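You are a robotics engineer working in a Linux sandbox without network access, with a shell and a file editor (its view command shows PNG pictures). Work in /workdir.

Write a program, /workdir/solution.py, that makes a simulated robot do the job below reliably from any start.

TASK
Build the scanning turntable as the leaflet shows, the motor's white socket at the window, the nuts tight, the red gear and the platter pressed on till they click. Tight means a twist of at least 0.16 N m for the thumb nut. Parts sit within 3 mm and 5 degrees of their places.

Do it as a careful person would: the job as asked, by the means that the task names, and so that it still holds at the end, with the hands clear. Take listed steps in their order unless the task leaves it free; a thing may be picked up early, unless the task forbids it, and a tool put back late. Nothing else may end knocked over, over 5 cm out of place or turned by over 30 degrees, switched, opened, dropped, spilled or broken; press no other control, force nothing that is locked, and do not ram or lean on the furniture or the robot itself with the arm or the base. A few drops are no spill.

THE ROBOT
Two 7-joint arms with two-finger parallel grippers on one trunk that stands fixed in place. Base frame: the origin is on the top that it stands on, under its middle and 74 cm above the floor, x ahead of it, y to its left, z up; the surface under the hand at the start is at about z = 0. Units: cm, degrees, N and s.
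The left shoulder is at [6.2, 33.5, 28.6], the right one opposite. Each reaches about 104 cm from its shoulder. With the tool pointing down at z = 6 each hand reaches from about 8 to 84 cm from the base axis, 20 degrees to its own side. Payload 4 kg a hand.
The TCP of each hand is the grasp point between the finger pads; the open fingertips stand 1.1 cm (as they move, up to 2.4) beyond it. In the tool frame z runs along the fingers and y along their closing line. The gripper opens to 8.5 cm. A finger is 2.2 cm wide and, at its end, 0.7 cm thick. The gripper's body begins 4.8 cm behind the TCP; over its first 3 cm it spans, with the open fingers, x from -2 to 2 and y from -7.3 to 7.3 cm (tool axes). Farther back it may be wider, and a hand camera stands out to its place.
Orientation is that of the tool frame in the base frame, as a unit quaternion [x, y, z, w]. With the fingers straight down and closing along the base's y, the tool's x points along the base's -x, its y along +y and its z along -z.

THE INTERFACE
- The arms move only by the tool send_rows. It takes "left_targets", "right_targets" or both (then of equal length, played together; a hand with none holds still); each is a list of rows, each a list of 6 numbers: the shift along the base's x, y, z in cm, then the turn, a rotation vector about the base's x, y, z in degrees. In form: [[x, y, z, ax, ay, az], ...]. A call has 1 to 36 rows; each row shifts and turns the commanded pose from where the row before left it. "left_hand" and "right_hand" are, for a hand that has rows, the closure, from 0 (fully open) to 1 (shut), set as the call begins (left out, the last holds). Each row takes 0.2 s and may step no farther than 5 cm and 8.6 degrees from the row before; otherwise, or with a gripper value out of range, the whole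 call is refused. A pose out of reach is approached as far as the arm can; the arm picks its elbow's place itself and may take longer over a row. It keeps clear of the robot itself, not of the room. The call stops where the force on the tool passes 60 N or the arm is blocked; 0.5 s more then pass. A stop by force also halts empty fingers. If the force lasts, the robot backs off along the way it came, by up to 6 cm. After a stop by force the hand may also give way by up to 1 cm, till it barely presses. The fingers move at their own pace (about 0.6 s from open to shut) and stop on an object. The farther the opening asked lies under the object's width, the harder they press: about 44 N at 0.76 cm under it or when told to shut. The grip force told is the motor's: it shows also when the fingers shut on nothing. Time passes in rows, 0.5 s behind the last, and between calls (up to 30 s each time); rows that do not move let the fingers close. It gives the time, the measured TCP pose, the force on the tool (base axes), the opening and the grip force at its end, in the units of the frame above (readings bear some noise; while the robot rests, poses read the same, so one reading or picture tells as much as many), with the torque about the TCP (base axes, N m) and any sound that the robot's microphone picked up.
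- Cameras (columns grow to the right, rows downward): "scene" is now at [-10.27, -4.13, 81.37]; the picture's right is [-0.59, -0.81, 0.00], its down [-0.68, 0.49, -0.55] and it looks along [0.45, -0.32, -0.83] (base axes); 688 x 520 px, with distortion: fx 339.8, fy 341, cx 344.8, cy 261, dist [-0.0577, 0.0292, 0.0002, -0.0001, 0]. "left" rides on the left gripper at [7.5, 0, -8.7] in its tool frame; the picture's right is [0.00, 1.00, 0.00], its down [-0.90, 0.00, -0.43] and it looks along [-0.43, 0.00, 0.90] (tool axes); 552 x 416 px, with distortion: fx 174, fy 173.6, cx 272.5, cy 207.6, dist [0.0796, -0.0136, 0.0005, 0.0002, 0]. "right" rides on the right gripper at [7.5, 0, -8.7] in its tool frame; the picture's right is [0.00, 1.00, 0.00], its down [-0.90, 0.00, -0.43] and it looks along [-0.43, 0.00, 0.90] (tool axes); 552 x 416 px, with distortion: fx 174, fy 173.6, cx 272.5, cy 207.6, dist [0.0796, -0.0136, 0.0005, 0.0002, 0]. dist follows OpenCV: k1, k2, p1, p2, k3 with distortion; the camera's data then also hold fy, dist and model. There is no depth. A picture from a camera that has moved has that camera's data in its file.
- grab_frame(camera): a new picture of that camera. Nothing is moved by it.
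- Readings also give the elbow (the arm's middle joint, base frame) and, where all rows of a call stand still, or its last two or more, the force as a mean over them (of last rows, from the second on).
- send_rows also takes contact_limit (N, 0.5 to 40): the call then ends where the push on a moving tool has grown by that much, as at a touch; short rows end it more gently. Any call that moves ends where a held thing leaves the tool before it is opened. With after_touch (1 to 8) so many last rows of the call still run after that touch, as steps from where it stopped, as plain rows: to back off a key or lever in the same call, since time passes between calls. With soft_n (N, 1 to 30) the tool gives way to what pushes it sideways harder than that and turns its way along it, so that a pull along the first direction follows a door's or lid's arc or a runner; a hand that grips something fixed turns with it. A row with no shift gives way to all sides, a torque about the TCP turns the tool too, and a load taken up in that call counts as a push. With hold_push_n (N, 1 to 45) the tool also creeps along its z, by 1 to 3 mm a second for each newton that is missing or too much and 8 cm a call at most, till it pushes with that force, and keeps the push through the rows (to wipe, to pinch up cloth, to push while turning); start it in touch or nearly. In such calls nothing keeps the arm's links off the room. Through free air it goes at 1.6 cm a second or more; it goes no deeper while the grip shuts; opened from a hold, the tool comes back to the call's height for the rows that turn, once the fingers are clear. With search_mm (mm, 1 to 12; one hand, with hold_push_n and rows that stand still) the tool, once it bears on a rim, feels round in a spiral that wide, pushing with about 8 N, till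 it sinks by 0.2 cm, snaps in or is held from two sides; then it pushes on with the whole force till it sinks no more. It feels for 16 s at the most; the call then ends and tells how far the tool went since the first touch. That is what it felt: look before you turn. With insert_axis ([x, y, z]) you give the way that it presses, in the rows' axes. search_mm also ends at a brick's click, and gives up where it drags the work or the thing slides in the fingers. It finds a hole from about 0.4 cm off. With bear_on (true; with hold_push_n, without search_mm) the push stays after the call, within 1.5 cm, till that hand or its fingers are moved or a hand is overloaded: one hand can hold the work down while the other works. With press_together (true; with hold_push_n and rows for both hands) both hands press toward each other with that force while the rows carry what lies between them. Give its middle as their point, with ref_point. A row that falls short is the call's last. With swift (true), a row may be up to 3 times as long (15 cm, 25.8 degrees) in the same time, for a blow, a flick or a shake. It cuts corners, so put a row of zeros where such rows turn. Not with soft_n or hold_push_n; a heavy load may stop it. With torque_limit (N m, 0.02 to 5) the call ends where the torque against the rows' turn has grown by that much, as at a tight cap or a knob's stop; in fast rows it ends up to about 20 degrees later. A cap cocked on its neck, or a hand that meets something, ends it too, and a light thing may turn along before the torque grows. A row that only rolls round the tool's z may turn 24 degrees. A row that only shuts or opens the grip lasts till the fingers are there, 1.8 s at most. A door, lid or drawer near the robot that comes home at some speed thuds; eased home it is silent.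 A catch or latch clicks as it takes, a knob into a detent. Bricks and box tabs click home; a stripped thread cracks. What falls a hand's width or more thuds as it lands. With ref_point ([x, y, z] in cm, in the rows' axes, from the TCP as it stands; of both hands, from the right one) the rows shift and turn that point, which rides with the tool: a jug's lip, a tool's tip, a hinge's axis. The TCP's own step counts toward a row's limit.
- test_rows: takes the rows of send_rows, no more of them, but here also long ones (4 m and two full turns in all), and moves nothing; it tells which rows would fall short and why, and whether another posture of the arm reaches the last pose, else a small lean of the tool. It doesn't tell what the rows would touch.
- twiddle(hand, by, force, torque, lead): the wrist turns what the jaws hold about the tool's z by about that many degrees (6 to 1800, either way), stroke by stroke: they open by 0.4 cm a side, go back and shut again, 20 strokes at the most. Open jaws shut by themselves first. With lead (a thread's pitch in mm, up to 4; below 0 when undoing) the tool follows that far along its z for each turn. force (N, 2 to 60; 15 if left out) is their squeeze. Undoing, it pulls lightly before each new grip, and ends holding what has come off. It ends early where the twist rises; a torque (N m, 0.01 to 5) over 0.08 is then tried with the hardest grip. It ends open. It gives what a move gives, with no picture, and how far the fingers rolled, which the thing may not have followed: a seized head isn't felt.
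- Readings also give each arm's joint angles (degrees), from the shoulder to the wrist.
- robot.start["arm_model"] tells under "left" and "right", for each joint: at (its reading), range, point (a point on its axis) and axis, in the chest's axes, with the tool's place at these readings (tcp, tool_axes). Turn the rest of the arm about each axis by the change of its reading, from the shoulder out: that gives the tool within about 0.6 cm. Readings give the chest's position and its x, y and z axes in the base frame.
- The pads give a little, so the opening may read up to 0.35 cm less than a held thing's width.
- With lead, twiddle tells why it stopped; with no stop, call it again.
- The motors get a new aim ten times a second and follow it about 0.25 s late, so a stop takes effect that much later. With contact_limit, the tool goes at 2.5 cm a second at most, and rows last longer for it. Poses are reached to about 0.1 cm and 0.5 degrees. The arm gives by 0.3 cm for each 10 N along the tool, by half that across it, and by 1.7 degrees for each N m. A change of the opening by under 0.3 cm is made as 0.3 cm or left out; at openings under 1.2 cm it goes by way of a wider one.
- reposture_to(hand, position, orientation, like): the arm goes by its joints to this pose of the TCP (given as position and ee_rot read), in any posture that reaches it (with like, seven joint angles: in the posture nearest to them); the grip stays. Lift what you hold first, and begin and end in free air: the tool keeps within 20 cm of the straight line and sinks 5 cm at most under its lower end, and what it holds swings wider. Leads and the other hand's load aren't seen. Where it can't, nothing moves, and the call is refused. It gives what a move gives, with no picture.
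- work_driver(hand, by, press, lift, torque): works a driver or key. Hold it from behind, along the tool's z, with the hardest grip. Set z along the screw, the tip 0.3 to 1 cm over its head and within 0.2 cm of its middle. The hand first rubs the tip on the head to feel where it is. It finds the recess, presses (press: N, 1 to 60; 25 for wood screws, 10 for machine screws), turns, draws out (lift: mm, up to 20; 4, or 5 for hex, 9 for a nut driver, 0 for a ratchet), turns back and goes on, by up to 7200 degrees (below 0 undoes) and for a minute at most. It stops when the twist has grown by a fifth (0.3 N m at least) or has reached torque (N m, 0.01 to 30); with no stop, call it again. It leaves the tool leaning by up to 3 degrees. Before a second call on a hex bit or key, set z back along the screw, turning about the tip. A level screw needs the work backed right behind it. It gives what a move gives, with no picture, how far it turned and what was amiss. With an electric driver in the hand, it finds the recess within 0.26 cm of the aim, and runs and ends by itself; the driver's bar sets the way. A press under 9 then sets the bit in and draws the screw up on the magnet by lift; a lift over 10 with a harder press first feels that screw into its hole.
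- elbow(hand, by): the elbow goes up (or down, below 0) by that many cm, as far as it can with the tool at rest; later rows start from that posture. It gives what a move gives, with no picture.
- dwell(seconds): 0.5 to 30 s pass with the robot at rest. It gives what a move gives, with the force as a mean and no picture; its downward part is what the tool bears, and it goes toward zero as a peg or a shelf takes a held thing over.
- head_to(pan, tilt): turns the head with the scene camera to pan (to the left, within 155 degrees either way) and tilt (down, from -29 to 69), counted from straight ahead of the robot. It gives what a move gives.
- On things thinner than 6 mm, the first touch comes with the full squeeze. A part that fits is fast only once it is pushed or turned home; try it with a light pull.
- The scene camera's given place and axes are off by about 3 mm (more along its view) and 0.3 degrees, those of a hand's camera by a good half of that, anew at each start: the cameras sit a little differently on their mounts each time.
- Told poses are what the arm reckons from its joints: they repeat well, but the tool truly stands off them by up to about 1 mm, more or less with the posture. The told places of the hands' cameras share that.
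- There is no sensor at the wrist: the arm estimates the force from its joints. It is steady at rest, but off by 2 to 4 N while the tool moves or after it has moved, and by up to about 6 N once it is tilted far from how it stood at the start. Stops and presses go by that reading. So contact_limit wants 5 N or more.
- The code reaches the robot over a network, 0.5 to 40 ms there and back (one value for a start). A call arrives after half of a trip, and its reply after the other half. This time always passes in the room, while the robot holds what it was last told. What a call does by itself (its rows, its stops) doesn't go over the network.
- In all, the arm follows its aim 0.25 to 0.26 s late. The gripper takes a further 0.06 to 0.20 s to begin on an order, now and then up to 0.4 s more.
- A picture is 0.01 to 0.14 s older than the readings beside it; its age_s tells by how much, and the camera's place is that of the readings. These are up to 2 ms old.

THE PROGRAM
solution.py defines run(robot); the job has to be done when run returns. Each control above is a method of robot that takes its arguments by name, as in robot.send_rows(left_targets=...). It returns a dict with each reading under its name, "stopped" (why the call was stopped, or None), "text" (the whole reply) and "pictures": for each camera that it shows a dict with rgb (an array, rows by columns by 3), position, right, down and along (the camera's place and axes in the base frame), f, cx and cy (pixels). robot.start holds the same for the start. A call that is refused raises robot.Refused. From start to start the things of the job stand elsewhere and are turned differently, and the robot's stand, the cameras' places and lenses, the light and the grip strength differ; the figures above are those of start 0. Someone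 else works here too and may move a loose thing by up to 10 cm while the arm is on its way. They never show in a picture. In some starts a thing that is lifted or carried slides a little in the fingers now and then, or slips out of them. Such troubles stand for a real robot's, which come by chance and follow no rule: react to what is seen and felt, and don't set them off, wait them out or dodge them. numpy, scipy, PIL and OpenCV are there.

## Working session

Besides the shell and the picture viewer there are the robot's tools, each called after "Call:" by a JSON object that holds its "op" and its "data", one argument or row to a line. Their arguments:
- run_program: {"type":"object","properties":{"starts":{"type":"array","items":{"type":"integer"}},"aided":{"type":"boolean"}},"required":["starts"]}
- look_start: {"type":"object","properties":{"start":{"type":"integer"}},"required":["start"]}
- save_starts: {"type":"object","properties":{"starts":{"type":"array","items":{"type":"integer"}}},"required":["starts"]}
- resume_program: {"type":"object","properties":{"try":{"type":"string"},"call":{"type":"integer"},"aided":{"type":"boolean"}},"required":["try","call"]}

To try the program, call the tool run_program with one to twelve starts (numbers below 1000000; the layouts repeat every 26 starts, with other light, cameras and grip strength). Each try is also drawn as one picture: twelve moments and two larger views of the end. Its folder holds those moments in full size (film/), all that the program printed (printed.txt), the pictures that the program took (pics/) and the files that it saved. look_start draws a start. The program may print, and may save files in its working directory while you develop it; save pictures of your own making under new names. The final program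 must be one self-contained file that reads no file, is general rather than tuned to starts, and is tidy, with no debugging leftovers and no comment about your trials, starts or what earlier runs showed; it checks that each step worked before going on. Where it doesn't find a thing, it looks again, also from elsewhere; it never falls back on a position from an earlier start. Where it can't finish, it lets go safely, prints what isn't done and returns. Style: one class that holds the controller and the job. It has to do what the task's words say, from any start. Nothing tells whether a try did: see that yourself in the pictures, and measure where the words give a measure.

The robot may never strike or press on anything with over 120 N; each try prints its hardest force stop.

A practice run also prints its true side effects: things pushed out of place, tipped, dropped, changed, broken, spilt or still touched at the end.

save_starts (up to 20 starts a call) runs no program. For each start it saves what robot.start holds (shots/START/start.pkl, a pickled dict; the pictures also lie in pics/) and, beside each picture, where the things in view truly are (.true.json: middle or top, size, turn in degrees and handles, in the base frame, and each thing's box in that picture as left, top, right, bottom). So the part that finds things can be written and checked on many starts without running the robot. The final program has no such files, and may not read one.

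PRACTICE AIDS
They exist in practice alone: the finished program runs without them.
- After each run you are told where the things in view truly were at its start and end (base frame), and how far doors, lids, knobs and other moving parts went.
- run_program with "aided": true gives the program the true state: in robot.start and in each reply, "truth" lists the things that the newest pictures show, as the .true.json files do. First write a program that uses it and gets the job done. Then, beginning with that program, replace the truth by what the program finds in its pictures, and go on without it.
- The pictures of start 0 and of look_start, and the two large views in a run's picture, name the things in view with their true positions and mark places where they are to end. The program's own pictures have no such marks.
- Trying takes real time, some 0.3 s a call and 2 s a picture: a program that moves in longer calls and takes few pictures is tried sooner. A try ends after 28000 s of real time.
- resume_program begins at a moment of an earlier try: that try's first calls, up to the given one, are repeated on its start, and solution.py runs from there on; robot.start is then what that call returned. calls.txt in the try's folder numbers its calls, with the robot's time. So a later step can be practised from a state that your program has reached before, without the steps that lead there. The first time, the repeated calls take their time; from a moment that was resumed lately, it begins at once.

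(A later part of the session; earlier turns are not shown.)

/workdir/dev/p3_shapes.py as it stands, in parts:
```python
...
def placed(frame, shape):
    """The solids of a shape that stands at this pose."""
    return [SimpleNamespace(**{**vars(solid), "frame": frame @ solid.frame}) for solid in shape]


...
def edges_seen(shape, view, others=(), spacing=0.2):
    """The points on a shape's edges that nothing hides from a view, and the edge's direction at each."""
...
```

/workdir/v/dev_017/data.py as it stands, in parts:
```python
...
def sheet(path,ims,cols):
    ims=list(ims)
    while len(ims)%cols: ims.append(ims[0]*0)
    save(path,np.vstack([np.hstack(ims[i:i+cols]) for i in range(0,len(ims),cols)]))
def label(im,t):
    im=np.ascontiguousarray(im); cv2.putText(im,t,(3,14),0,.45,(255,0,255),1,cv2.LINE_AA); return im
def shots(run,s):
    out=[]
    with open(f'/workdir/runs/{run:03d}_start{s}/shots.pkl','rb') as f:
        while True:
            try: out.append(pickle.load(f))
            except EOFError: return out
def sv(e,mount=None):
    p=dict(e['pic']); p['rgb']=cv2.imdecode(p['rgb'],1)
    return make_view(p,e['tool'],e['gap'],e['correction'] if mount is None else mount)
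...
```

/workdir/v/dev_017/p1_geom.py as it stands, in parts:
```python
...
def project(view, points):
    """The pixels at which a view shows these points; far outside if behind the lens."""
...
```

```bash
cd /workdir; cat solution.py; cat dev/devrun.py dev/lib.py dev/ed.py dev/t18.py dev/data.py dev/shown.py; ls runs | tail -30
```

```text
import sys,os; sys.path.insert(0,'/workdir/dev')
import devrun
def run(robot):
    n=devrun.start_number()
    devrun.run_as(devrun.RingTest if n in (78,80,98,81) else devrun.NutTest if n in (99,107,86,92) else devrun.Dev,robot)
# development wrapper: logs notes, snapshots and states
import sys,time; sys.path.insert(0,'/workdir/dev')
from lib import *
import traceback
NAMES={'base':'turntable base','motor':'turntable motor','spacer':'nylon spacer','bearing':'planet bearing','planet':'planet gear','ring':'ring gear','bridge':'gear bridge','sun':'sun gear','nut':'thumb nut','platter':'platter'}
def fmt(v):
    if isinstance(v,np.ndarray) and v.shape==(4,4): return f"[{v[0,3]:.2f} {v[1,3]:.2f} {v[2,3]:.2f} yaw{bearing(v[:3,0]):.1f} tilt{tilt_of(v):.0f}]"
    if isinstance(v,(np.ndarray,list,tuple)): return '['+' '.join(f'{x:.2f}' for x in v)+']'
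    if isinstance(v,(float,np.floating)): return f'{v:.2f}'
    return str(v)
class Dev(TurntableBuilder):
    STOP=None
    def __init__(s,robot):
        super().__init__(robot); s.n=0; s.calls=0; s.f=open('notes.txt','w'); s.truth=None
    def true(s,kind,frame):
        c=centre_of(kind,frame); ts=[t for t in s.truth or [] if NAMES[kind] in t['name']]
        if not ts: return None
        t=min(ts,key=lambda t:np.linalg.norm(t['centre']-c)); return f"d{fmt(t['centre']-c)}tilt{t['tilt']}yaw{t['yaw']}"
    def note(s,tag,**k):
        if tag in('held','lowered','searched','pushed') and s.truth and tag=='held': k['true']=s.true(s.held.kind,s.in_hand().frame)
        if tag=='on seat' and s.truth: k['true']=s.true(k['kind'],s.base@s.seat)
        if tag=='inspect' and s.truth: k['true']=s.true(k['kind'],k['frame'])
        s.f.write(f"{s.state['time']:.0f} c{s.calls} #{s.n-1} {tag} "+' '.join(f'{a}={fmt(b)}' for a,b in k.items())+'\n'); s.f.flush()
    def dump(s): return {k:v for k,v in vars(s).items() if k in('board','wood','base','correction','loose','mounted','held','pegs','seat','lens','room','clicked','ceiling')}
    def snapshot(s):
        p,tool,gap=super().snapshot(); s.truth=s.state.get('truth')
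        q=dict(p); q['rgb']=cv2.imencode('.png',np.uint8(p['rgb']))[1]
        who=[f.name for f in traceback.extract_stack()[-6:-1]]; s.n+=1
        with open('shots.pkl','ab') as f: pickle.dump(dict(pic=q,tool=tool,gap=gap,truth=s.truth,time=s.state['time'],who=who,call=s.calls,joints=s.reading('joint angles'),**s.dump()),f)
        return p,tool,gap
    def call(s,control,**o):
        s.calls+=1; s.state.pop('heard',None); t0=s.state['time']; j=s.reading('joint angles')
        try: return super().call(control,**o)
        finally:
            st=s.state['stopped']
            if (st and 'contact_limit' not in o and 'search_mm' not in o and control!='twiddle') or s.state.get('heard'): s.note('EVENT',control=control,stopped=st,heard=s.state.get('heard'),tool=s.tool(),force=s.reading('contact_force'))
            if control in('elbow','reposture_to'): s.note(control,dt=s.state['time']-t0,q3=(j[2],s.reading('joint angles')[2]))
    def travel(s,target,gap):
        ok=super().travel(target,gap)
        if not ok: s.note('SHORT',target=target,tool=s.tool(),joints=s.reading('joint angles'),text=s.state['text'][-300:].replace('\n','|'))
        return ok
    def survey(s,**k):
        try: super().survey(**k)
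        finally: s.note('survey',found=' '.join(f"{p.kind[:3]}{p.score:.1f}/{p.colour:.1f}" for p in s.loose if hasattr(p,'colour')),corr=difference(np.eye(4),s.correction),base=s.base)
    def mount(s,kind,post):
        if s.STOP==kind: raise RuntimeError('dev stop')
        s.note('=== '+kind,post=post,cpu=time.process_time())
        with open('states.pkl','ab') as f: pickle.dump(dict(step=(kind,post),call=s.calls,**s.dump()),f)
        super().mount(kind,post)
def run(robot,stop=None):
    d=Dev(robot); d.STOP=stop
    try: d.run()
    except Exception: d.note('CRASH',tb=traceback.format_exc()); raise
    d.note('end')
def start_number():
    import os,re
    m=re.search(r'start(\d+)',os.getcwd()); return int(m.group(1)) if m else -1
def reach_test(robot):
    d=Dev(robot); d.get_ready(); sh=d.shoulders['right']; out={}
    d.go(pointing_down(sh+polar(48,10,-12),10))
    for r in (35,45,55,65):
        for roll in range(-150,181,30):
            for lean in (-54,-42,-30,42,54):
                T=at_height(pointing_down(sh+polar(r,10),10+roll,lean),4); over=d.raised(T)
                way=[d.tool()]+sweep(sh,d.tool(),over)+line(over,T)
                if len(way)>37: way=way[::2]+[way[-1]]
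                try: x=robot.test_rows(right_targets=[difference(a,b).tolist() for a,b in zip(way,way[1:])])
                except robot.Refused as e: x={'text':'REFUSED '+str(e)}
                out[r,roll,lean]=(x,bool(arm_reaches(sh,T)),bool(arm_reaches(sh,over)),len(way)-1)
    pickle.dump(out,open('reach.pkl','wb'))
class RingTest(Dev):
    trial=0
    def rock(s,amp,period,circ,rate):
        H=np.r_[np.arange(6.85,6.0,-rate),np.arange(6.0,5.29,-.07)]; n=np.arange(len(H)); z=ramp(H,5.5,6.1)
        s.follow([s.tool_at(h,shift(*c)@turn(z=y)) for h,c,y in zip(H,polar(circ*z,75*n),amp*z*np.sin(n*2*np.pi/period))],contact_limit=8)
    def sink(s):
        while s.held.kind=='ring' and s.trial<18:
            t=s.trial; s.trial+=1; rng=np.random.default_rng(start_number()*100+t//3)
            mag=(0.,.1,.2)[t//3%3]; yaw=rng.uniform(-3.75,3.75) if t>=9 else 0; seat=s.seat
            s.seat=seat@shift(*polar(mag,rng.uniform(0,360)))@turn(z=yaw)
            s.slide(s.tool_at(7.3),contact_limit=8); s.settle(s.tool_at(6.95))
            s.rock(*((3.5,8,.1,.035),(3.5,8,0,.035),(5,12,.16,.02))[t%3])
            s.note('TRIAL',strat=t%3,mag=mag,yaw=yaw,foot=s.foot_height(),force=s.reading('contact_force'),stop=bool(s.state['stopped']))
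            s.seat=seat; s.slide(shift(z=1.5)@s.tool()); s.hover(None)
        super().sink()
    def mount(s,kind,post):
        if kind!='nut': super().mount(kind,post)
class NutTest(Dev):
    def mount(s,kind,post):
        if kind!='nut': return
        s.note('=== nut')
        if s.base is None: s.survey()
        for attempt in range(3):
            try:
                s.rise()
                if attempt: (s.put_away() if s.held else s.survey())
                nuts=[p for p in s.loose if p.kind=='nut' and not hasattr(p,'done')]
                part=max(nuts,key=lambda p:tilt_of(p.frame)); rest=[p for p in s.loose if p.kind=='nut' and p is not part]
                if tilt_of(part.frame)<8: return
                for p in rest: p.frame=p.frame@turn(x=0); 
                s.PREFER=part
                for _ in range(4):
                    s.inspect(part)
                    if s.grip_for_seat(part,part.frame,post) is not None and tilt_of(part.frame)<8: break
                    part=s.lay_anew(part,post)
                return
            except RuntimeError as e: s.note('TROUBLE',what=str(e))
def run_as(cls,robot):
    d=cls(robot)
    try: d.run()
    except Exception: d.note('CRASH',tb=traceback.format_exc()); raise
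    d.note('end')
# loads the program's parts into one namespace
import glob,json,pickle
def source(): return ''.join(open(f).read() for f in sorted(glob.glob('/workdir/dev/p[0-9]_*.py')))
for _f in sorted(glob.glob('/workdir/dev/p[0-9]_*.py')): exec(compile(open(_f).read(),_f,'exec'))
def mkview(p):
    u,_,vt=np.linalg.svd(np.array([p['right'],p['down'],p['along']],float).T)
    return SimpleNamespace(pose=pose(p['position'],u@vt),focus=np.array([p['f'],p['fy']]),centre=np.array([p['cx'],p['cy']]),dist=np.array(p['dist']),rgb=np.float32(p['rgb']))
def loadview(path):
    p=json.load(open(path[:-4]+'.json')); p['rgb']=cv2.imread(path)[:,:,::-1]; return mkview(p)
def start(s): return pickle.load(open(f'/workdir/shots/{s}/start.pkl','rb'))
def save(path,rgb,k=1):
    rgb=np.clip(rgb,0,255).astype('u1')
    if k!=1: rgb=cv2.resize(rgb,None,fx=k,fy=k,interpolation=cv2.INTER_CUBIC)
    cv2.imwrite(path,rgb[:,:,::-1])
import re
def sub(f,a,b,n=1):
    s=open(f).read(); assert s.count(a)>=1,(f,a); assert n!=1 or s.count(a)==1,(f,a,s.count(a)); open(f,'w').write(s.replace(a,b))
def meth(name,new,f='/workdir/dev/p7_job.py'):
    """replace a whole method (or top-level function)"""
    s=open(f).read(); m=re.search(r'^( *)def %s\(.*?(?=\n\n+(?: {0,4}(?:def |# -|@|class )|[A-Z#])|\Z)'%name,s,re.S|re.M); assert m,name
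    open(f,'w').write(s[:m.start()]+new.strip('\n')+s[m.end():])
J='/workdir/dev/p7_job.py'
# on_seat offline on recorded views + ring re-lay planning from recorded states
from data import *
import devrun,time
def job(e):
    r=SimpleNamespace(start={'right_position':e['tool'][:3,3],'right_ee_rot':Rotation.from_matrix(e['tool'][:3,:3]).as_quat(),'time':0})
    j=TurntableBuilder(r); 
    for k in ('board','wood','base','correction','loose','mounted','held','pegs','seat','lens','room'): setattr(j,k,e[k])
    return j
if __name__=='__main__':
  for s in (52,54,55,64,71,72):
    A=shots(17,s); out=[]
    for i,e in enumerate(A[:-1]):
        if e['who'][-3:]==['on_seat','look_round','look'] and A[i+1]['who']==e['who'] and A[i-1]['who']!=e['who']:
            j=job(e); j.held=None
            kind=next(k for k in SEATS for p in (range(3) if COUNTS[k]==3 else [None]) if (k,p) not in j.mounted)
            j.look_round=lambda *a:[sv(e),sv(A[i+1])]; N={}; j.note=lambda t,**k:N.setdefault(t,k)
            t0=time.time()
            try: p=j.on_seat(kind); ok=p is not None and j.is_home(p)
            except RuntimeError as x: ok=str(x)
            o=N.get('on seat',{'score':0,'off':np.zeros(6)})
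            if ok is not True or kind in('ring','platter','bridge') or N['base']['score']<.42 or o['score']<.75: print(s,i,kind,ok,'base',round(N['base']['score'],2),N['base']['moved'].round(2),'part',round(o['score'],2),o['off'].round(2),round(time.time()-t0,1))
from lib import *
STARTS=[29,34,47,32,38,44,46,45]
def data(s,run='015'):
    d=pickle.load(open(f'/workdir/runs/{run}_start{s}/log.pkl','rb'))
    files=[f for f in sorted(glob.glob(f'/workdir/runs/{run}_start{s}/pics/*_right.png')) if '/000_' not in f]
    assert len(files)==len(d['log'])
    for f,e in zip(files,d['log']): e['file']=f
    return d
def picture(path):
    p=json.load(open(path[:-4]+'.json')); p['rgb']=cv2.imread(path)[:,:,::-1]; return p
def view_of(e,mount=np.eye(4)): return make_view(picture(e['file']),e['tool'],e['gap'],mount)
KIND={'turntable base':'base','turntable motor':'motor','nylon spacer':'spacer','planet bearing':'bearing','planet gear':'planet','ring gear':'ring','gear bridge':'bridge','sun gear':'sun','thumb nut':'nut','platter':'platter','turntable platter':'platter'}
def true_pose(t):
    k=KIND[t['name']]; T=shift(*t['centre'][:2],t['foot_top_z'][0])@turn(z=t['yaw'])
    if k=='motor': T=T@shift(y=.3)
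    if k=='bridge': T=T@shift(y=-.94)
    return T
def overlay(view,shape,frame,half,K,others=(),draw=True,gain=1):
    c=project(view,transform(frame,[0,0,max(s.high for s in shape)/2]))
    M=np.array([[K,0,half*K-c[0]*K],[0,K,half*K-c[1]*K]],float)
    im=np.clip(cv2.warpAffine(view.rgb*(0.6+.4*view.clear[...,None])*gain,M,(int(2*half*K),)*2,flags=cv2.INTER_CUBIC),0,255).astype('u1')
    if draw:
        p,a=edges_seen(placed(frame,shape),view,others)
        for q in project(view,p)@M[:,:2].T+M[:,2]: cv2.circle(im,tuple(np.int32(q*4+.5)),3,(0,255,255),-1,cv2.LINE_AA,2)
    return im
def sheet(path,ims,cols):
    ims=list(ims)
    while len(ims)%cols: ims.append(ims[0]*0)
    save(path,np.vstack([np.hstack(ims[i:i+cols]) for i in range(0,len(ims),cols)]))
def label(im,t):
    im=np.ascontiguousarray(im); cv2.putText(im,t,(3,14),0,.45,(255,0,255),1,cv2.LINE_AA); return im
def shots(run,s):
    out=[]
    with open(f'/workdir/runs/{run:03d}_start{s}/shots.pkl','rb') as f:
        while True:
            try: out.append(pickle.load(f))
            except EOFError: return out
def sv(e,mount=None):
    p=dict(e['pic']); p['rgb']=cv2.imdecode(p['rgb'],1)
    return make_view(p,e['tool'],e['gap'],e['correction'] if mount is None else mount)
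np.set_printoptions(linewidth=200,suppress=True)
import sys,re
# nt.py run start [from-step-regex] [skip-regex]
L=open(f'/workdir/runs/{int(sys.argv[1]):03d}_start{sys.argv[2]}/notes.txt').read().split('\n')
frm=sys.argv[3] if len(sys.argv)>3 else ''; skip=sys.argv[4] if len(sys.argv)>4 else '^$'; n=int(sys.argv[5]) if len(sys.argv)>5 else 999
on=not frm
for l in L:
    on=on or bool(re.search(frm,l))
    if on and not re.search(skip,l):
        print(re.sub(r'kind=|score=|force=','',l).replace('-0.00','0').replace('0.00','0').replace('the commanded pose is now the measured one','')[:190]); n-=1
        if not n: break
014_start20
014_start3
014_start5
014_start7
014_start9
015_start29
015_start32
015_start34
015_start38
015_start44
015_start45
015_start46
015_start47
016_start55
016_start64
017_start52
017_start53
017_start54
017_start55
017_start64
017_start71
017_start72
018_start107
018_start78
018_start80
018_start81
018_start86
018_start92
018_start98
018_start99
```

```bash
cd /workdir; python dev/shown.py 18 78 '=== ring' '^\S+ \S+ \S+ (base|teeth|held|elbow) ' 70
```

```text
546 c475 #106 === ring post=None cpu=43.18
553 c481 #109 inspect ring 1.02 colour=0.92 frame=[20.96 -25.48 1.20 yaw0.0 tilt0] true=d[0.04 -0.02 0.05]tilt0yaw0.0
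553 c481 #109 relay way=[-6.00 0 0] pick=[27.58 -23.44 5.14 yaw-75.0 tilt174] put=[29.19 -25.90 5.14 yaw-75.0 tilt174]
556 c484 #110 last look ring 0.55 moved=[-0.10 0]
562 c490 #110 grip ring gap=0.36 off=[0.07 0.07 0.03]
583 c503 #113 inspect ring 1.03 colour=0.94 frame=[22.56 -27.78 1.20 yaw0.0 tilt0] true=d[0.04 -0.02 0.05]tilt0yaw-1.0
587 c506 #114 last look ring 0.53 moved=[-0.10 0]
592 c512 #114 grip ring gap=0.36 off=[-0.01 0 0]
615 c526 #116 TRIAL strat=0 mag=0 yaw=0 foot=5.37 [-2.40 2.20 5.00] stop=False
636 c541 #118 TRIAL strat=1 mag=0 yaw=0 foot=5.37 [-2.10 2.00 4.70] stop=False
653 c556 #120 TRIAL strat=2 mag=0 yaw=0 foot=6.52 [-0.90 0.30 -0.30] stop=True
673 c571 #122 TRIAL strat=0 mag=0.10 yaw=0 foot=5.35 [-1.50 1.50 3.50] stop=False
692 c586 #124 TRIAL strat=1 mag=0.10 yaw=0 foot=5.75 [-0.20 0.60 3.00] stop=True
708 c601 #126 TRIAL strat=2 mag=0.10 yaw=0 foot=6.54 [0.20 0.20 1.80] stop=True
727 c616 #128 TRIAL strat=0 mag=0.20 yaw=0 foot=5.89 [2.00 -0.80 2.20] stop=True
746 c631 #130 TRIAL strat=1 mag=0.20 yaw=0 foot=5.42 [1.00 1.30 1.30] stop=True
770 c647 #132 TRIAL strat=2 mag=0.20 yaw=0 foot=5.40 [-0.80 3.80 4.00] stop=False
789 c661 #134 TRIAL strat=0 mag=0 yaw=0.74 foot=5.41 [-1.70 3.20 5.80] stop=False
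809 c676 #136 TRIAL strat=1 mag=0 yaw=0.74 foot=5.40 [0.70 1.60 2.20] stop=False
833 c692 #138 TRIAL strat=2 mag=0 yaw=0.74 foot=5.50 [-2.20 -0.50 3.70] stop=False
836 c696 #139 TROUBLE what=the ring has slid in the fingers
842 c699 #139 TROUBLE what=something is in the way of laying the ring down
848 c703 #139 TROUBLE what=something is in the way of laying the ring down
853 c707 #139 TROUBLE what=something is in the way of laying the ring down
859 c711 #139 TROUBLE what=something is in the way of laying the ring down
865 c715 #139 TROUBLE what=something is in the way of laying the ring down
871 c719 #139 TROUBLE what=something is in the way of laying the ring down
877 c723 #139 end 
```

```bash
cd /workdir/dev; python shown.py 18 78 '=== ring' '^\S+ \S+ \S+ (base|teeth|elbow|TRIAL) ' 70 | cut -c1-170; cat > /tmp/a.py <<'E'
from data import *
A=shots(18,78); ims=[]
for i in (115,137,139):
    e=A[i]; v=sv(e); im=np.uint8(v.rgb).copy()
    p,a=edges_seen(placed(e['tool']@e['held'].frame,SHAPES['ring']),v)
    im=cv2.resize(im,None,fx=2,fy=2,interpolation=cv2.INTER_CUBIC)
    for q in project(v,p)*2+.5: cv2.circle(im,tuple(np.int32(q)),1,(255,255,0),-1)
    ims.append(label(im[100:700,200:900],str(i)))
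sheet('/tmp/a.png',ims,3)
E
PYTHONPATH=. python /tmp/a.py
```

```text
546 c475 #106 === ring post=None cpu=43.18
553 c481 #109 inspect ring 1.02 colour=0.92 frame=[20.96 -25.48 1.20 yaw0.0 tilt0] true=d[0.04 -0.02 0.05]tilt0yaw0.0
553 c481 #109 relay way=[-6.00 0 0] pick=[27.58 -23.44 5.14 yaw-75.0 tilt174] put=[29.19 -25.90 5.14 yaw-75.0 tilt174]
556 c484 #110 last look ring 0.55 moved=[-0.10 0]
562 c490 #110 grip ring gap=0.36 off=[0.07 0.07 0.03]
583 c503 #113 inspect ring 1.03 colour=0.94 frame=[22.56 -27.78 1.20 yaw0.0 tilt0] true=d[0.04 -0.02 0.05]tilt0yaw-1.0
587 c506 #114 last look ring 0.53 moved=[-0.10 0]
592 c512 #114 grip ring gap=0.36 off=[-0.01 0 0]
597 c515 #115 held ring 0.91 moved=[-0.02 0.02 -0.07 -0.63 0.10 0.01] far=0.90 way=0.19 true=d[0.05 0.04 -0.01]tilt1yaw-97.0
618 c530 #117 held ring 0.90 moved=[0.07 0.01 0 -0.03 0.11 0] far=0.90 way=0.08 true=d[0.07 0 -0.01]tilt0yaw-97.0
639 c545 #119 held ring 0.89 moved=[-0.04 -0.02 0.01 0.04 0.14 0.01] far=0.90 way=0.06 true=d[-0.02 -0.02 -0.01]tilt1yaw-98.0
656 c560 #121 held ring 0.88 moved=[-0.02 0.02 0.04 0.30 0.24 0] far=0.89 way=0.09 true=d[0.08 -0.04 0.12]tilt1yaw-98.0
676 c575 #123 held ring 0.92 moved=[0.06 0.01 0 0.05 -0.06 -0.03] far=0.93 way=0.07 true=d[0.16 -0.06 0.04]tilt0yaw-92.0
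695 c590 #125 held ring 0.91 moved=[-0.02 0.04 -0.02 0.10 -1.37 -0.02] far=0.91 way=0.29 true=d[0.04 0.04 0.03]tilt2yaw-92.0
710 c605 #127 held ring 0.92 moved=[-0.03 -0.02 -0.01 0 -0.42 0.02] far=0.89 way=0.13 true=d[-0.03 -0.02 0]tilt1yaw-93.0
730 c620 #129 held ring 0.86 moved=[0 0.01 0.03 0.24 0.13 0.03] far=0.89 way=0.15 true=d[0.09 -0.04 -0.03]tilt1yaw-92.0
749 c635 #131 held ring 0.90 moved=[0.07 -0.03 0.02 0.15 -0.08 0.02] far=0.90 way=0.08 true=d[0.07 -0.08 0]tilt0yaw-92.0
773 c651 #133 held ring 0.87 moved=[0 0.01 0.03 0.28 -0.21 0.05] far=0.91 way=0.11 true=d[0.08 -0.06 -0.08]tilt1yaw-94.0
792 c665 #135 held ring 0.92 moved=[0.03 -0.01 -0.03 -0.24 -0.19 0] far=0.92 way=0.10 true=d[0.04 -0.06 0.01]tilt1yaw-95.0
812 c680 #137 held ring 0.74 moved=[-0.11 -0.22 0.01 0.18 -0.69 0.07] far=0.86 way=0.27 true=d[-0.01 0.06 -0.07]tilt1yaw-95.0
836 c696 #139 held ring 0.73 moved=[0.02 0.19 0.04 0.29 0.14 0.01] far=0.85 way=0.72 true=d[0.09 0.19 -0.10]tilt3yaw-95.0
836 c696 #139 TROUBLE what=the ring has slid in the fingers
842 c699 #139 TROUBLE what=something is in the way of laying the ring down
848 c703 #139 TROUBLE what=something is in the way of laying the ring down
853 c707 #139 TROUBLE what=something is in the way of laying the ring down
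859 c711 #139 TROUBLE what=something is in the way of laying the ring down
865 c715 #139 TROUBLE what=something is in the way of laying the ring down
871 c719 #139 TROUBLE what=something is in the way of laying the ring down
877 c723 #139 end 
Traceback (most recent call last):
  File "/tmp/a.py", line 1, in <module>
    from data import *
  File "/workdir/dev/data.py", line 1, in <module>
    from lib import *
  File "/workdir/dev/lib.py", line 4, in <module>
    for _f in sorted(glob.glob('/workdir/dev/p[0-9]_*.py')): exec(compile(open(_f).read(),_f,'exec'))
                                                             ~~~~^^^^^^^^^^^^^^^^^^^^^^^^^^^^^^^^^^^^
  File "/workdir/dev/p1_geom.py", line 7, in <module>
    import cv2
ModuleNotFoundError: No module named 'cv2'
```

View /tmp/a.png

```text
The path /tmp/a.png does not exist. Please provide a valid path.
```

```bash
cd /workdir/dev; echo $PYTHONPATH; cp /tmp/a.py a.py; python a.py
```

```text
(no output)
```

View /tmp/a.png

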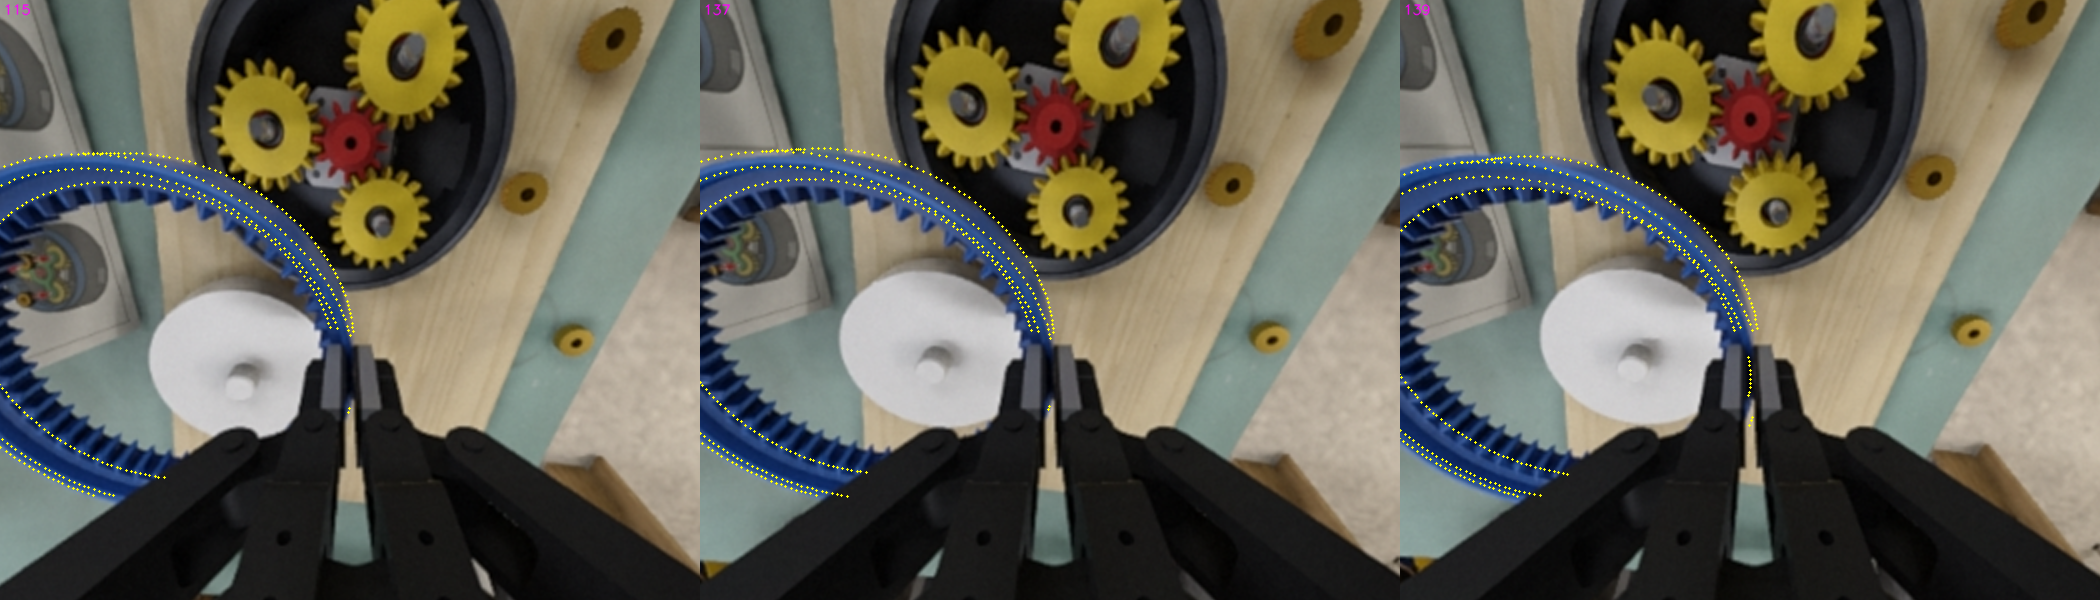

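```bash
cd /workdir; sed -n 697,704p runs/018_start78/calls.txt | cut -c1-300; ls runs/018_start78 runs/018_start78/film; python dev/shown.py 18 81 '=== ring' '^\S+ \S+ \S+ (base|teeth|elbow|TRIAL) ' 90 | cut -c1-170 | grep -v "held ring 0.[89]"; grep -n "EVENT\|TROUBLE" runs/018_start81/notes.txt | cut -c1-260
```

```text
697 838.3 s send_rows
698 839.2 s send_rows
699 841.8 s send_rows
700 843.3 s send_rows
701 844.1 s send_rows
702 845.0 s send_rows
703 847.6 s send_rows
704 849.1 s send_rows
runs/018_start78:
calls.txt
film
film.png
notes.txt
pics
printed.txt
shots.pkl
solution.py
states.pkl

runs/018_start78/film:
00_0s.png
01_43s.png
02_84s.png
03_125s.png
04_155s.png
05_217s.png
06_271s.png
07_376s.png
08_464s.png
09_648s.png
10_756s.png
11_877s.png
577 c495 #110 === ring post=None cpu=45.70
585 c501 #113 TROUBLE what=the ring is no longer where it was seen
603 c521 #123 survey found=pla1.3/1.0 rin1.0/0.8 bri1.1/0.7 nut1.2/1.0 nut1.1/0.9 nut0.8/0.6 corr=[0.01 -0.21 0.04 -0.21 0.14 0.12] base=[45.07 -17.47 1.20 yaw-1.1 tilt0]
616 c527 #126 inspect ring 1.03 colour=0.90 frame=[20.62 -24.84 1.20 yaw0.0 tilt0] true=d[0.08 -0.06 0.05]tilt0yaw4.0
616 c527 #126 relay way=[-6.00 0 0] pick=[27.35 -23.22 5.14 yaw-78.6 tilt174] put=[29.93 -24.23 5.14 yaw-60.0 tilt174]
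620 c528 #126 SHORT target=[27.35 -23.22 7.39 yaw-78.6 tilt174] tool=[22.04 -23.47 13.96 yaw97.9 tilt169] joints=[-62.50 19.20 -89.10 144.80 16.70 33.00 57.80] text=at it
630 c530 #126 reposture_to dt=7.00 q3=[-141.90 -1.00]
634 c533 #127 last look ring 0.57 moved=[0 0]
640 c538 #127 grip ring gap=0.37 off=[0 -0.02 -0.01]
654 c551 #130 inspect ring 1.03 colour=0.91 frame=[24.02 -27.82 1.20 yaw0.0 tilt0] true=d[0.08 -0.08 0.05]tilt0yaw21.0
657 c554 #131 last look ring 0.53 moved=[0 0]
663 c560 #131 grip ring gap=0.37 off=[0.03 0 0.12]
667 c563 #132 held ring 0.64 moved=[0.10 -0.25 -0.02 0.79 0.36 0.05] far=0.72 way=0.40 true=d[0.06 0.16 -0.62]tilt5yaw12.0
687 c578 #134 held ring 0.71 moved=[-0.09 0.09 -0.03 0.70 0.24 0.05] far=0.89 way=0.46 true=d[-0.03 0.31 -0.24]tilt3yaw13.0
707 c593 #136 held ring 0.58 moved=[0 -0.08 0 -0.49 -0.42 0.01] far=0.71 way=0.67 true=d[0.03 0.29 -0.78]tilt7yaw13.0
707 c593 #136 TROUBLE what=the ring has slid in the fingers
710 c594 #136 EVENT control=send_rows stopped=stopped in row 9 (right hand): the held thing left the tool;  heard=None tool=[73.79 -21.10 15.46 yaw-0.1 tilt178] [-1.30 -0
710 c594 #136 TROUBLE what=the ring slipped out of the fingers
714 c598 #138 on seat ring 0.56 colour=0 off=[-0.08 0.10 -0.09 -0.42 0.38 0] true=d[25.09 -6.03 -4.95]tilt3yaw72.0
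757 c635 #156 survey found=pla1.3/1.0 rin0.8/0.8 bri1.1/0.7 nut1.2/0.9 nut1.2/0.9 nut0.7/0.5 corr=[0.01 -0.21 0.04 -0.21 0.14 0.12] base=[45.10 -17.49 1.20 yaw-1.3 tilt0]
770 c641 #159 inspect ring 0.80 colour=0.84 frame=[70.15 -23.48 1.20 yaw0.0 tilt0] true=d[0.05 -0.02 0.45]tilt3yaw72.0
774 c644 #160 last look ring 0.43 moved=[0.10 0.10]
780 c650 #160 grip ring gap=0.40 off=[-0.08 0.08 0.11]
781 c651 #160 EVENT control=send_rows stopped=stopped in row 4 (right hand): the held thing left the tool;  heard=None tool=[69.78 -30.31 14.09 yaw-3.3 tilt180] [-0.30 0 
781 c651 #160 TROUBLE what=the ring slipped out of the fingers
785 c655 #162 on seat ring 0.55 colour=0 off=[-0.04 0.09 -0.03 -0.68 -0.43 0] true=d[25.20 -6.11 -4.95]tilt3yaw72.0
826 c693 #180 survey found=pla1.3/1.0 rin0.9/0.8 bri1.1/0.7 nut1.2/0.9 nut1.2/0.9 nut0.5/0.7 corr=[0.01 -0.21 0.04 -0.21 0.14 0.12] base=[45.11 -17.48 1.20 yaw-1.2 tilt0]
837 c699 #183 inspect ring 0.81 colour=0.87 frame=[70.22 -23.54 1.20 yaw0.0 tilt0] true=d[0.08 -0.06 0.45]tilt3yaw72.0
842 c702 #184 last look ring 0.43 moved=[0.10 0.10]
848 c708 #184 grip ring gap=0.40 off=[-0.03 0 0.07]
852 c711 #185 held ring 0.70 moved=[0.04 0.02 0.01 0.09 -0.13 0] far=0.69 way=0.42 true=d[0.17 0.02 0.10]tilt3yaw82.0
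878 c727 #187 held ring 0.75 moved=[-0.07 -0.11 -0.02 -0.21 0.54 0.03] far=0.77 way=0.29 true=d[0.14 -0.05 -0.02]tilt2yaw81.0
898 c742 #189 held ring 0.66 moved=[-0.07 0.09 0.01 -0.02 0.93 -0.01] far=0.71 way=0.32 true=d[0.06 0.01 -0.34]tilt3yaw81.0
918 c757 #191 held ring 0.71 moved=[0.08 0.01 -0.01 -0.05 -0.30 0.04] far=0.88 way=0.39 true=d[0.11 -0.05 0.03]tilt3yaw81.0
1106 c893 #209 held ring 0.74 moved=[-0.14 0.18 -0.04 -0.35 0.52 -0.01] far=0.72 way=0.17 true=d[0.10 -0.12 -0.05]tilt1yaw81.0
1146 c924 #213 held ring 0.72 moved=[-0.07 -0.05 -0.03 -0.36 0.62 -0.02] far=0.62 way=0.67 true=d[0 -0.10 -0.36]tilt3yaw87.0
1206 c966 #218 lowered ring foot=5.44 off=[0.01 -0.05] [-0.90 -1.50 3.10]
1212 c973 #220 on seat ring 0.93 colour=0.87 off=[-0.06 0.08 -0.08 -0.22 0.22 0] true=d[0.06 -0.11 0.05]tilt0yaw90.0
1212 c973 #220 === bridge post=None cpu=90.29
1221 c979 #223 inspect bridge 1.15 colour=0.75 frame=[60.37 -12.70 1.20 yaw-1.4 tilt0] true=d[0.13 0.80 0.05]tilt0yaw-2.0
1226 c982 #224 last look bridge 0.71 moved=[0 0]
1233 c988 #224 grip bridge gap=4.15 off=[0.02 -0.03 -0.02]
1236 c991 #225 held bridge 0.82 moved=[0.11 0.10 0.01 0.33 -0.54 -0.27] far=0.89 way=0.18 true=d[0.06 0.89 -0.13]tilt0yaw1.0
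1238 c994 #226 held bridge 0.78 moved=[-0.07 0.01 0.01 0.18 -0.31 -0.03] far=0.81 way=0.15 true=d[-0.06 0.74 -0.14]tilt0yaw1.0
1246 c1001 #226 lowered bridge foot=6.32 off=[0.03 0.01] [0.50 -1.10 -0.20]
1252 c1008 #228 on seat bridge 0.97 colour=0.91 off=[-0.03 0.02 0.05 -0.28 0.68 0.25] true=d[-0.01 0.82 -0.05]tilt0yaw1.0
1252 c1008 #228 === platter post=None cpu=96.12
1261 c1014 #231 inspect platter 1.31 colour=0.99 frame=[28.79 -12.00 1.20 yaw0.0 tilt0] true=None
1264 c1017 #232 last look platter 0.77 moved=[0 0]
1270 c1023 #232 grip platter gap=2.17 off=[0.04 0.05 0]
1274 c1026 #233 held platter 1.05 moved=[0.01 0.15 0 0.58 -0.97 -0.01] far=1.16 way=0.20 true=None
1285 c1036 #233 lowered platter foot=7.20 off=[0.01 0.04] [-0.50 -0.60 0.20]
1302 c1037 #233 searched foot=7.21 off=[0.06 -0.10] text=None
1302 c1037 #233 TROUBLE what=the platter did not go onto its seat
1305 c1041 #234 held platter 1.02 moved=[0.04 -0.03 0 0.34 -0.57 0] far=1.13 way=0.21 true=None
1315 c1051 #234 lowered platter foot=7.19 off=[0.03 0.01] [-0.60 -0.50 0.40]
1323 c1060 #235 touch platter high=0.04 [-0.60 -0.70 0.20]
1326 c1061 #235 EVENT control=send_rows stopped=None heard=snap tool=[45.15 -17.44 14.97 yaw30.6 tilt180] [-9.50 -3.50 35.00]
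1326 c1061 #235 press high=-0.10 clicked=True [-9.50 -3.50 35.00]
1331 c1067 #237 on seat platter 1.27 colour=1.00 off=[0.07 0.02 0.13 -0.25 0.16 0] true=None
1337 c1069 #237 reposture_to dt=1.60 q3=[-19.30 -1.60]
1337 c1069 #237 end 

29:160 c109 #29 EVENT control=send_rows stopped=None heard=snap tool=[45.34 -17.49 11.47 yaw29.2 tilt180] force=[-8.40 -2.80 34.80]
79:321 c258 #62 EVENT control=send_rows stopped=stopped in row 9 (right hand): the force on the tool passed its limit at 60 N (the readings are from after the stop); the commanded pose is now the measured one heard=None tool=[45.17 -13.70 9.78 yaw14.4 tilt180]
170:585 c501 #113 TROUBLE what=the ring is no longer where it was seen
199:707 c593 #136 TROUBLE what=the ring has slid in the fingers
200:710 c594 #136 EVENT control=send_rows stopped=stopped in row 9 (right hand): the held thing left the tool; the commanded pose is now the measured one heard=None tool=[73.79 -21.10 15.46 yaw-0.1 tilt178] force=[-1.30 -0.60 -2.20]
201:710 c594 #136 TROUBLE what=the ring slipped out of the fingers
210:781 c651 #160 EVENT control=send_rows stopped=stopped in row 4 (right hand): the held thing left the tool; the commanded pose is now the measured one heard=None tool=[69.78 -30.31 14.09 yaw-3.3 tilt180] force=[-0.30 0.00 -2.80]
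211:781 c651 #160 TROUBLE what=the ring slipped out of the fingers
378:1302 c1037 #233 TROUBLE what=the platter did not go onto its seat
383:1326 c1061 #235 EVENT control=send_rows stopped=None heard=snap tool=[45.15 -17.44 14.97 yaw30.6 tilt180] force=[-9.50 -3.50 35.00]
```

```bash
cd /workdir; sed -n 72,84p runs/018_start81/notes.txt | cut -c1-200; sed -n 169,170p runs/018_start81/notes.txt | cut -c1-200; cd dev; cat > a.py <<'E'
from data import *
A=shots(18,81); ims=[]
for i in (111,112,113,132,134,136):
    e=A[i]; v=sv(e); im=np.uint8(v.rgb).copy()
    if e['held']: fr=e['tool']@e['held'].frame
    else: fr=[p for p in e['loose'] if p.kind=='ring'][0].frame
    p,a=edges_seen(placed(fr,SHAPES['ring']),v)
    im=cv2.resize(im,None,fx=1.25,fy=1.25,interpolation=cv2.INTER_CUBIC)
    for q in project(v,p)*1.25+.12: cv2.circle(im,tuple(np.int32(q)),1,(255,255,0),-1)
    ims.append(label(im[:440],str(i)))
sheet('/tmp/a.png',ims,3)
E
python a.py
```

```text
299 c239 #61 held kind=bearing score=1.05 moved=[-0.00 -0.06 -0.00 -0.08 -0.02 0.00] far=1.07 way=0.06 true=d[0.05 -0.18 0.02]tilt0yaw-93.0
299 c239 #61 base score=0.59 moved=[0.00 -0.01 -0.30]
305 c246 #61 lowered kind=bearing foot=8.49 off=[0.02 -0.01] force=[1.20 0.20 -2.20]
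306 c247 #61 pushed foot=8.10 force=[-1.70 0.00 -5.40]
312 c252 #62 base score=0.54 moved=[-0.05 0.04 1.07]
316 c256 #62 touch kind=bearing high=2.54 force=[-0.90 0.30 -0.20]
319 c257 #62 press high=0.73 clicked=False force=[-7.80 -3.20 25.80]
321 c258 #62 EVENT control=send_rows stopped=stopped in row 9 (right hand): the force on the tool passed its limit at 60 N (the readings are from after the stop); the commanded pose is now the measure
321 c258 #62 press high=-0.12 clicked=False force=[-0.80 0.00 -0.10]
326 c264 #64 base score=0.59 moved=[-0.04 0.03 0.18]
326 c264 #64 on seat kind=bearing score=1.12 colour=0.91 off=[-0.00 -0.00 0.06 -0.99 -0.06 -0.00] true=d[0.12 -0.10 -0.05]tilt0yaw-93.0
326 c264 #64 === bearing post=1 cpu=32.35
333 c270 #67 inspect kind=bearing score=0.99 colour=0.88 frame=[62.84 -25.17 2.00 yaw0.0 tilt0] true=d[0.06 -0.13 0.05]tilt0yaw-2.0
577 c495 #110 === ring post=None cpu=45.70
585 c501 #113 TROUBLE what=the ring is no longer where it was seen
```

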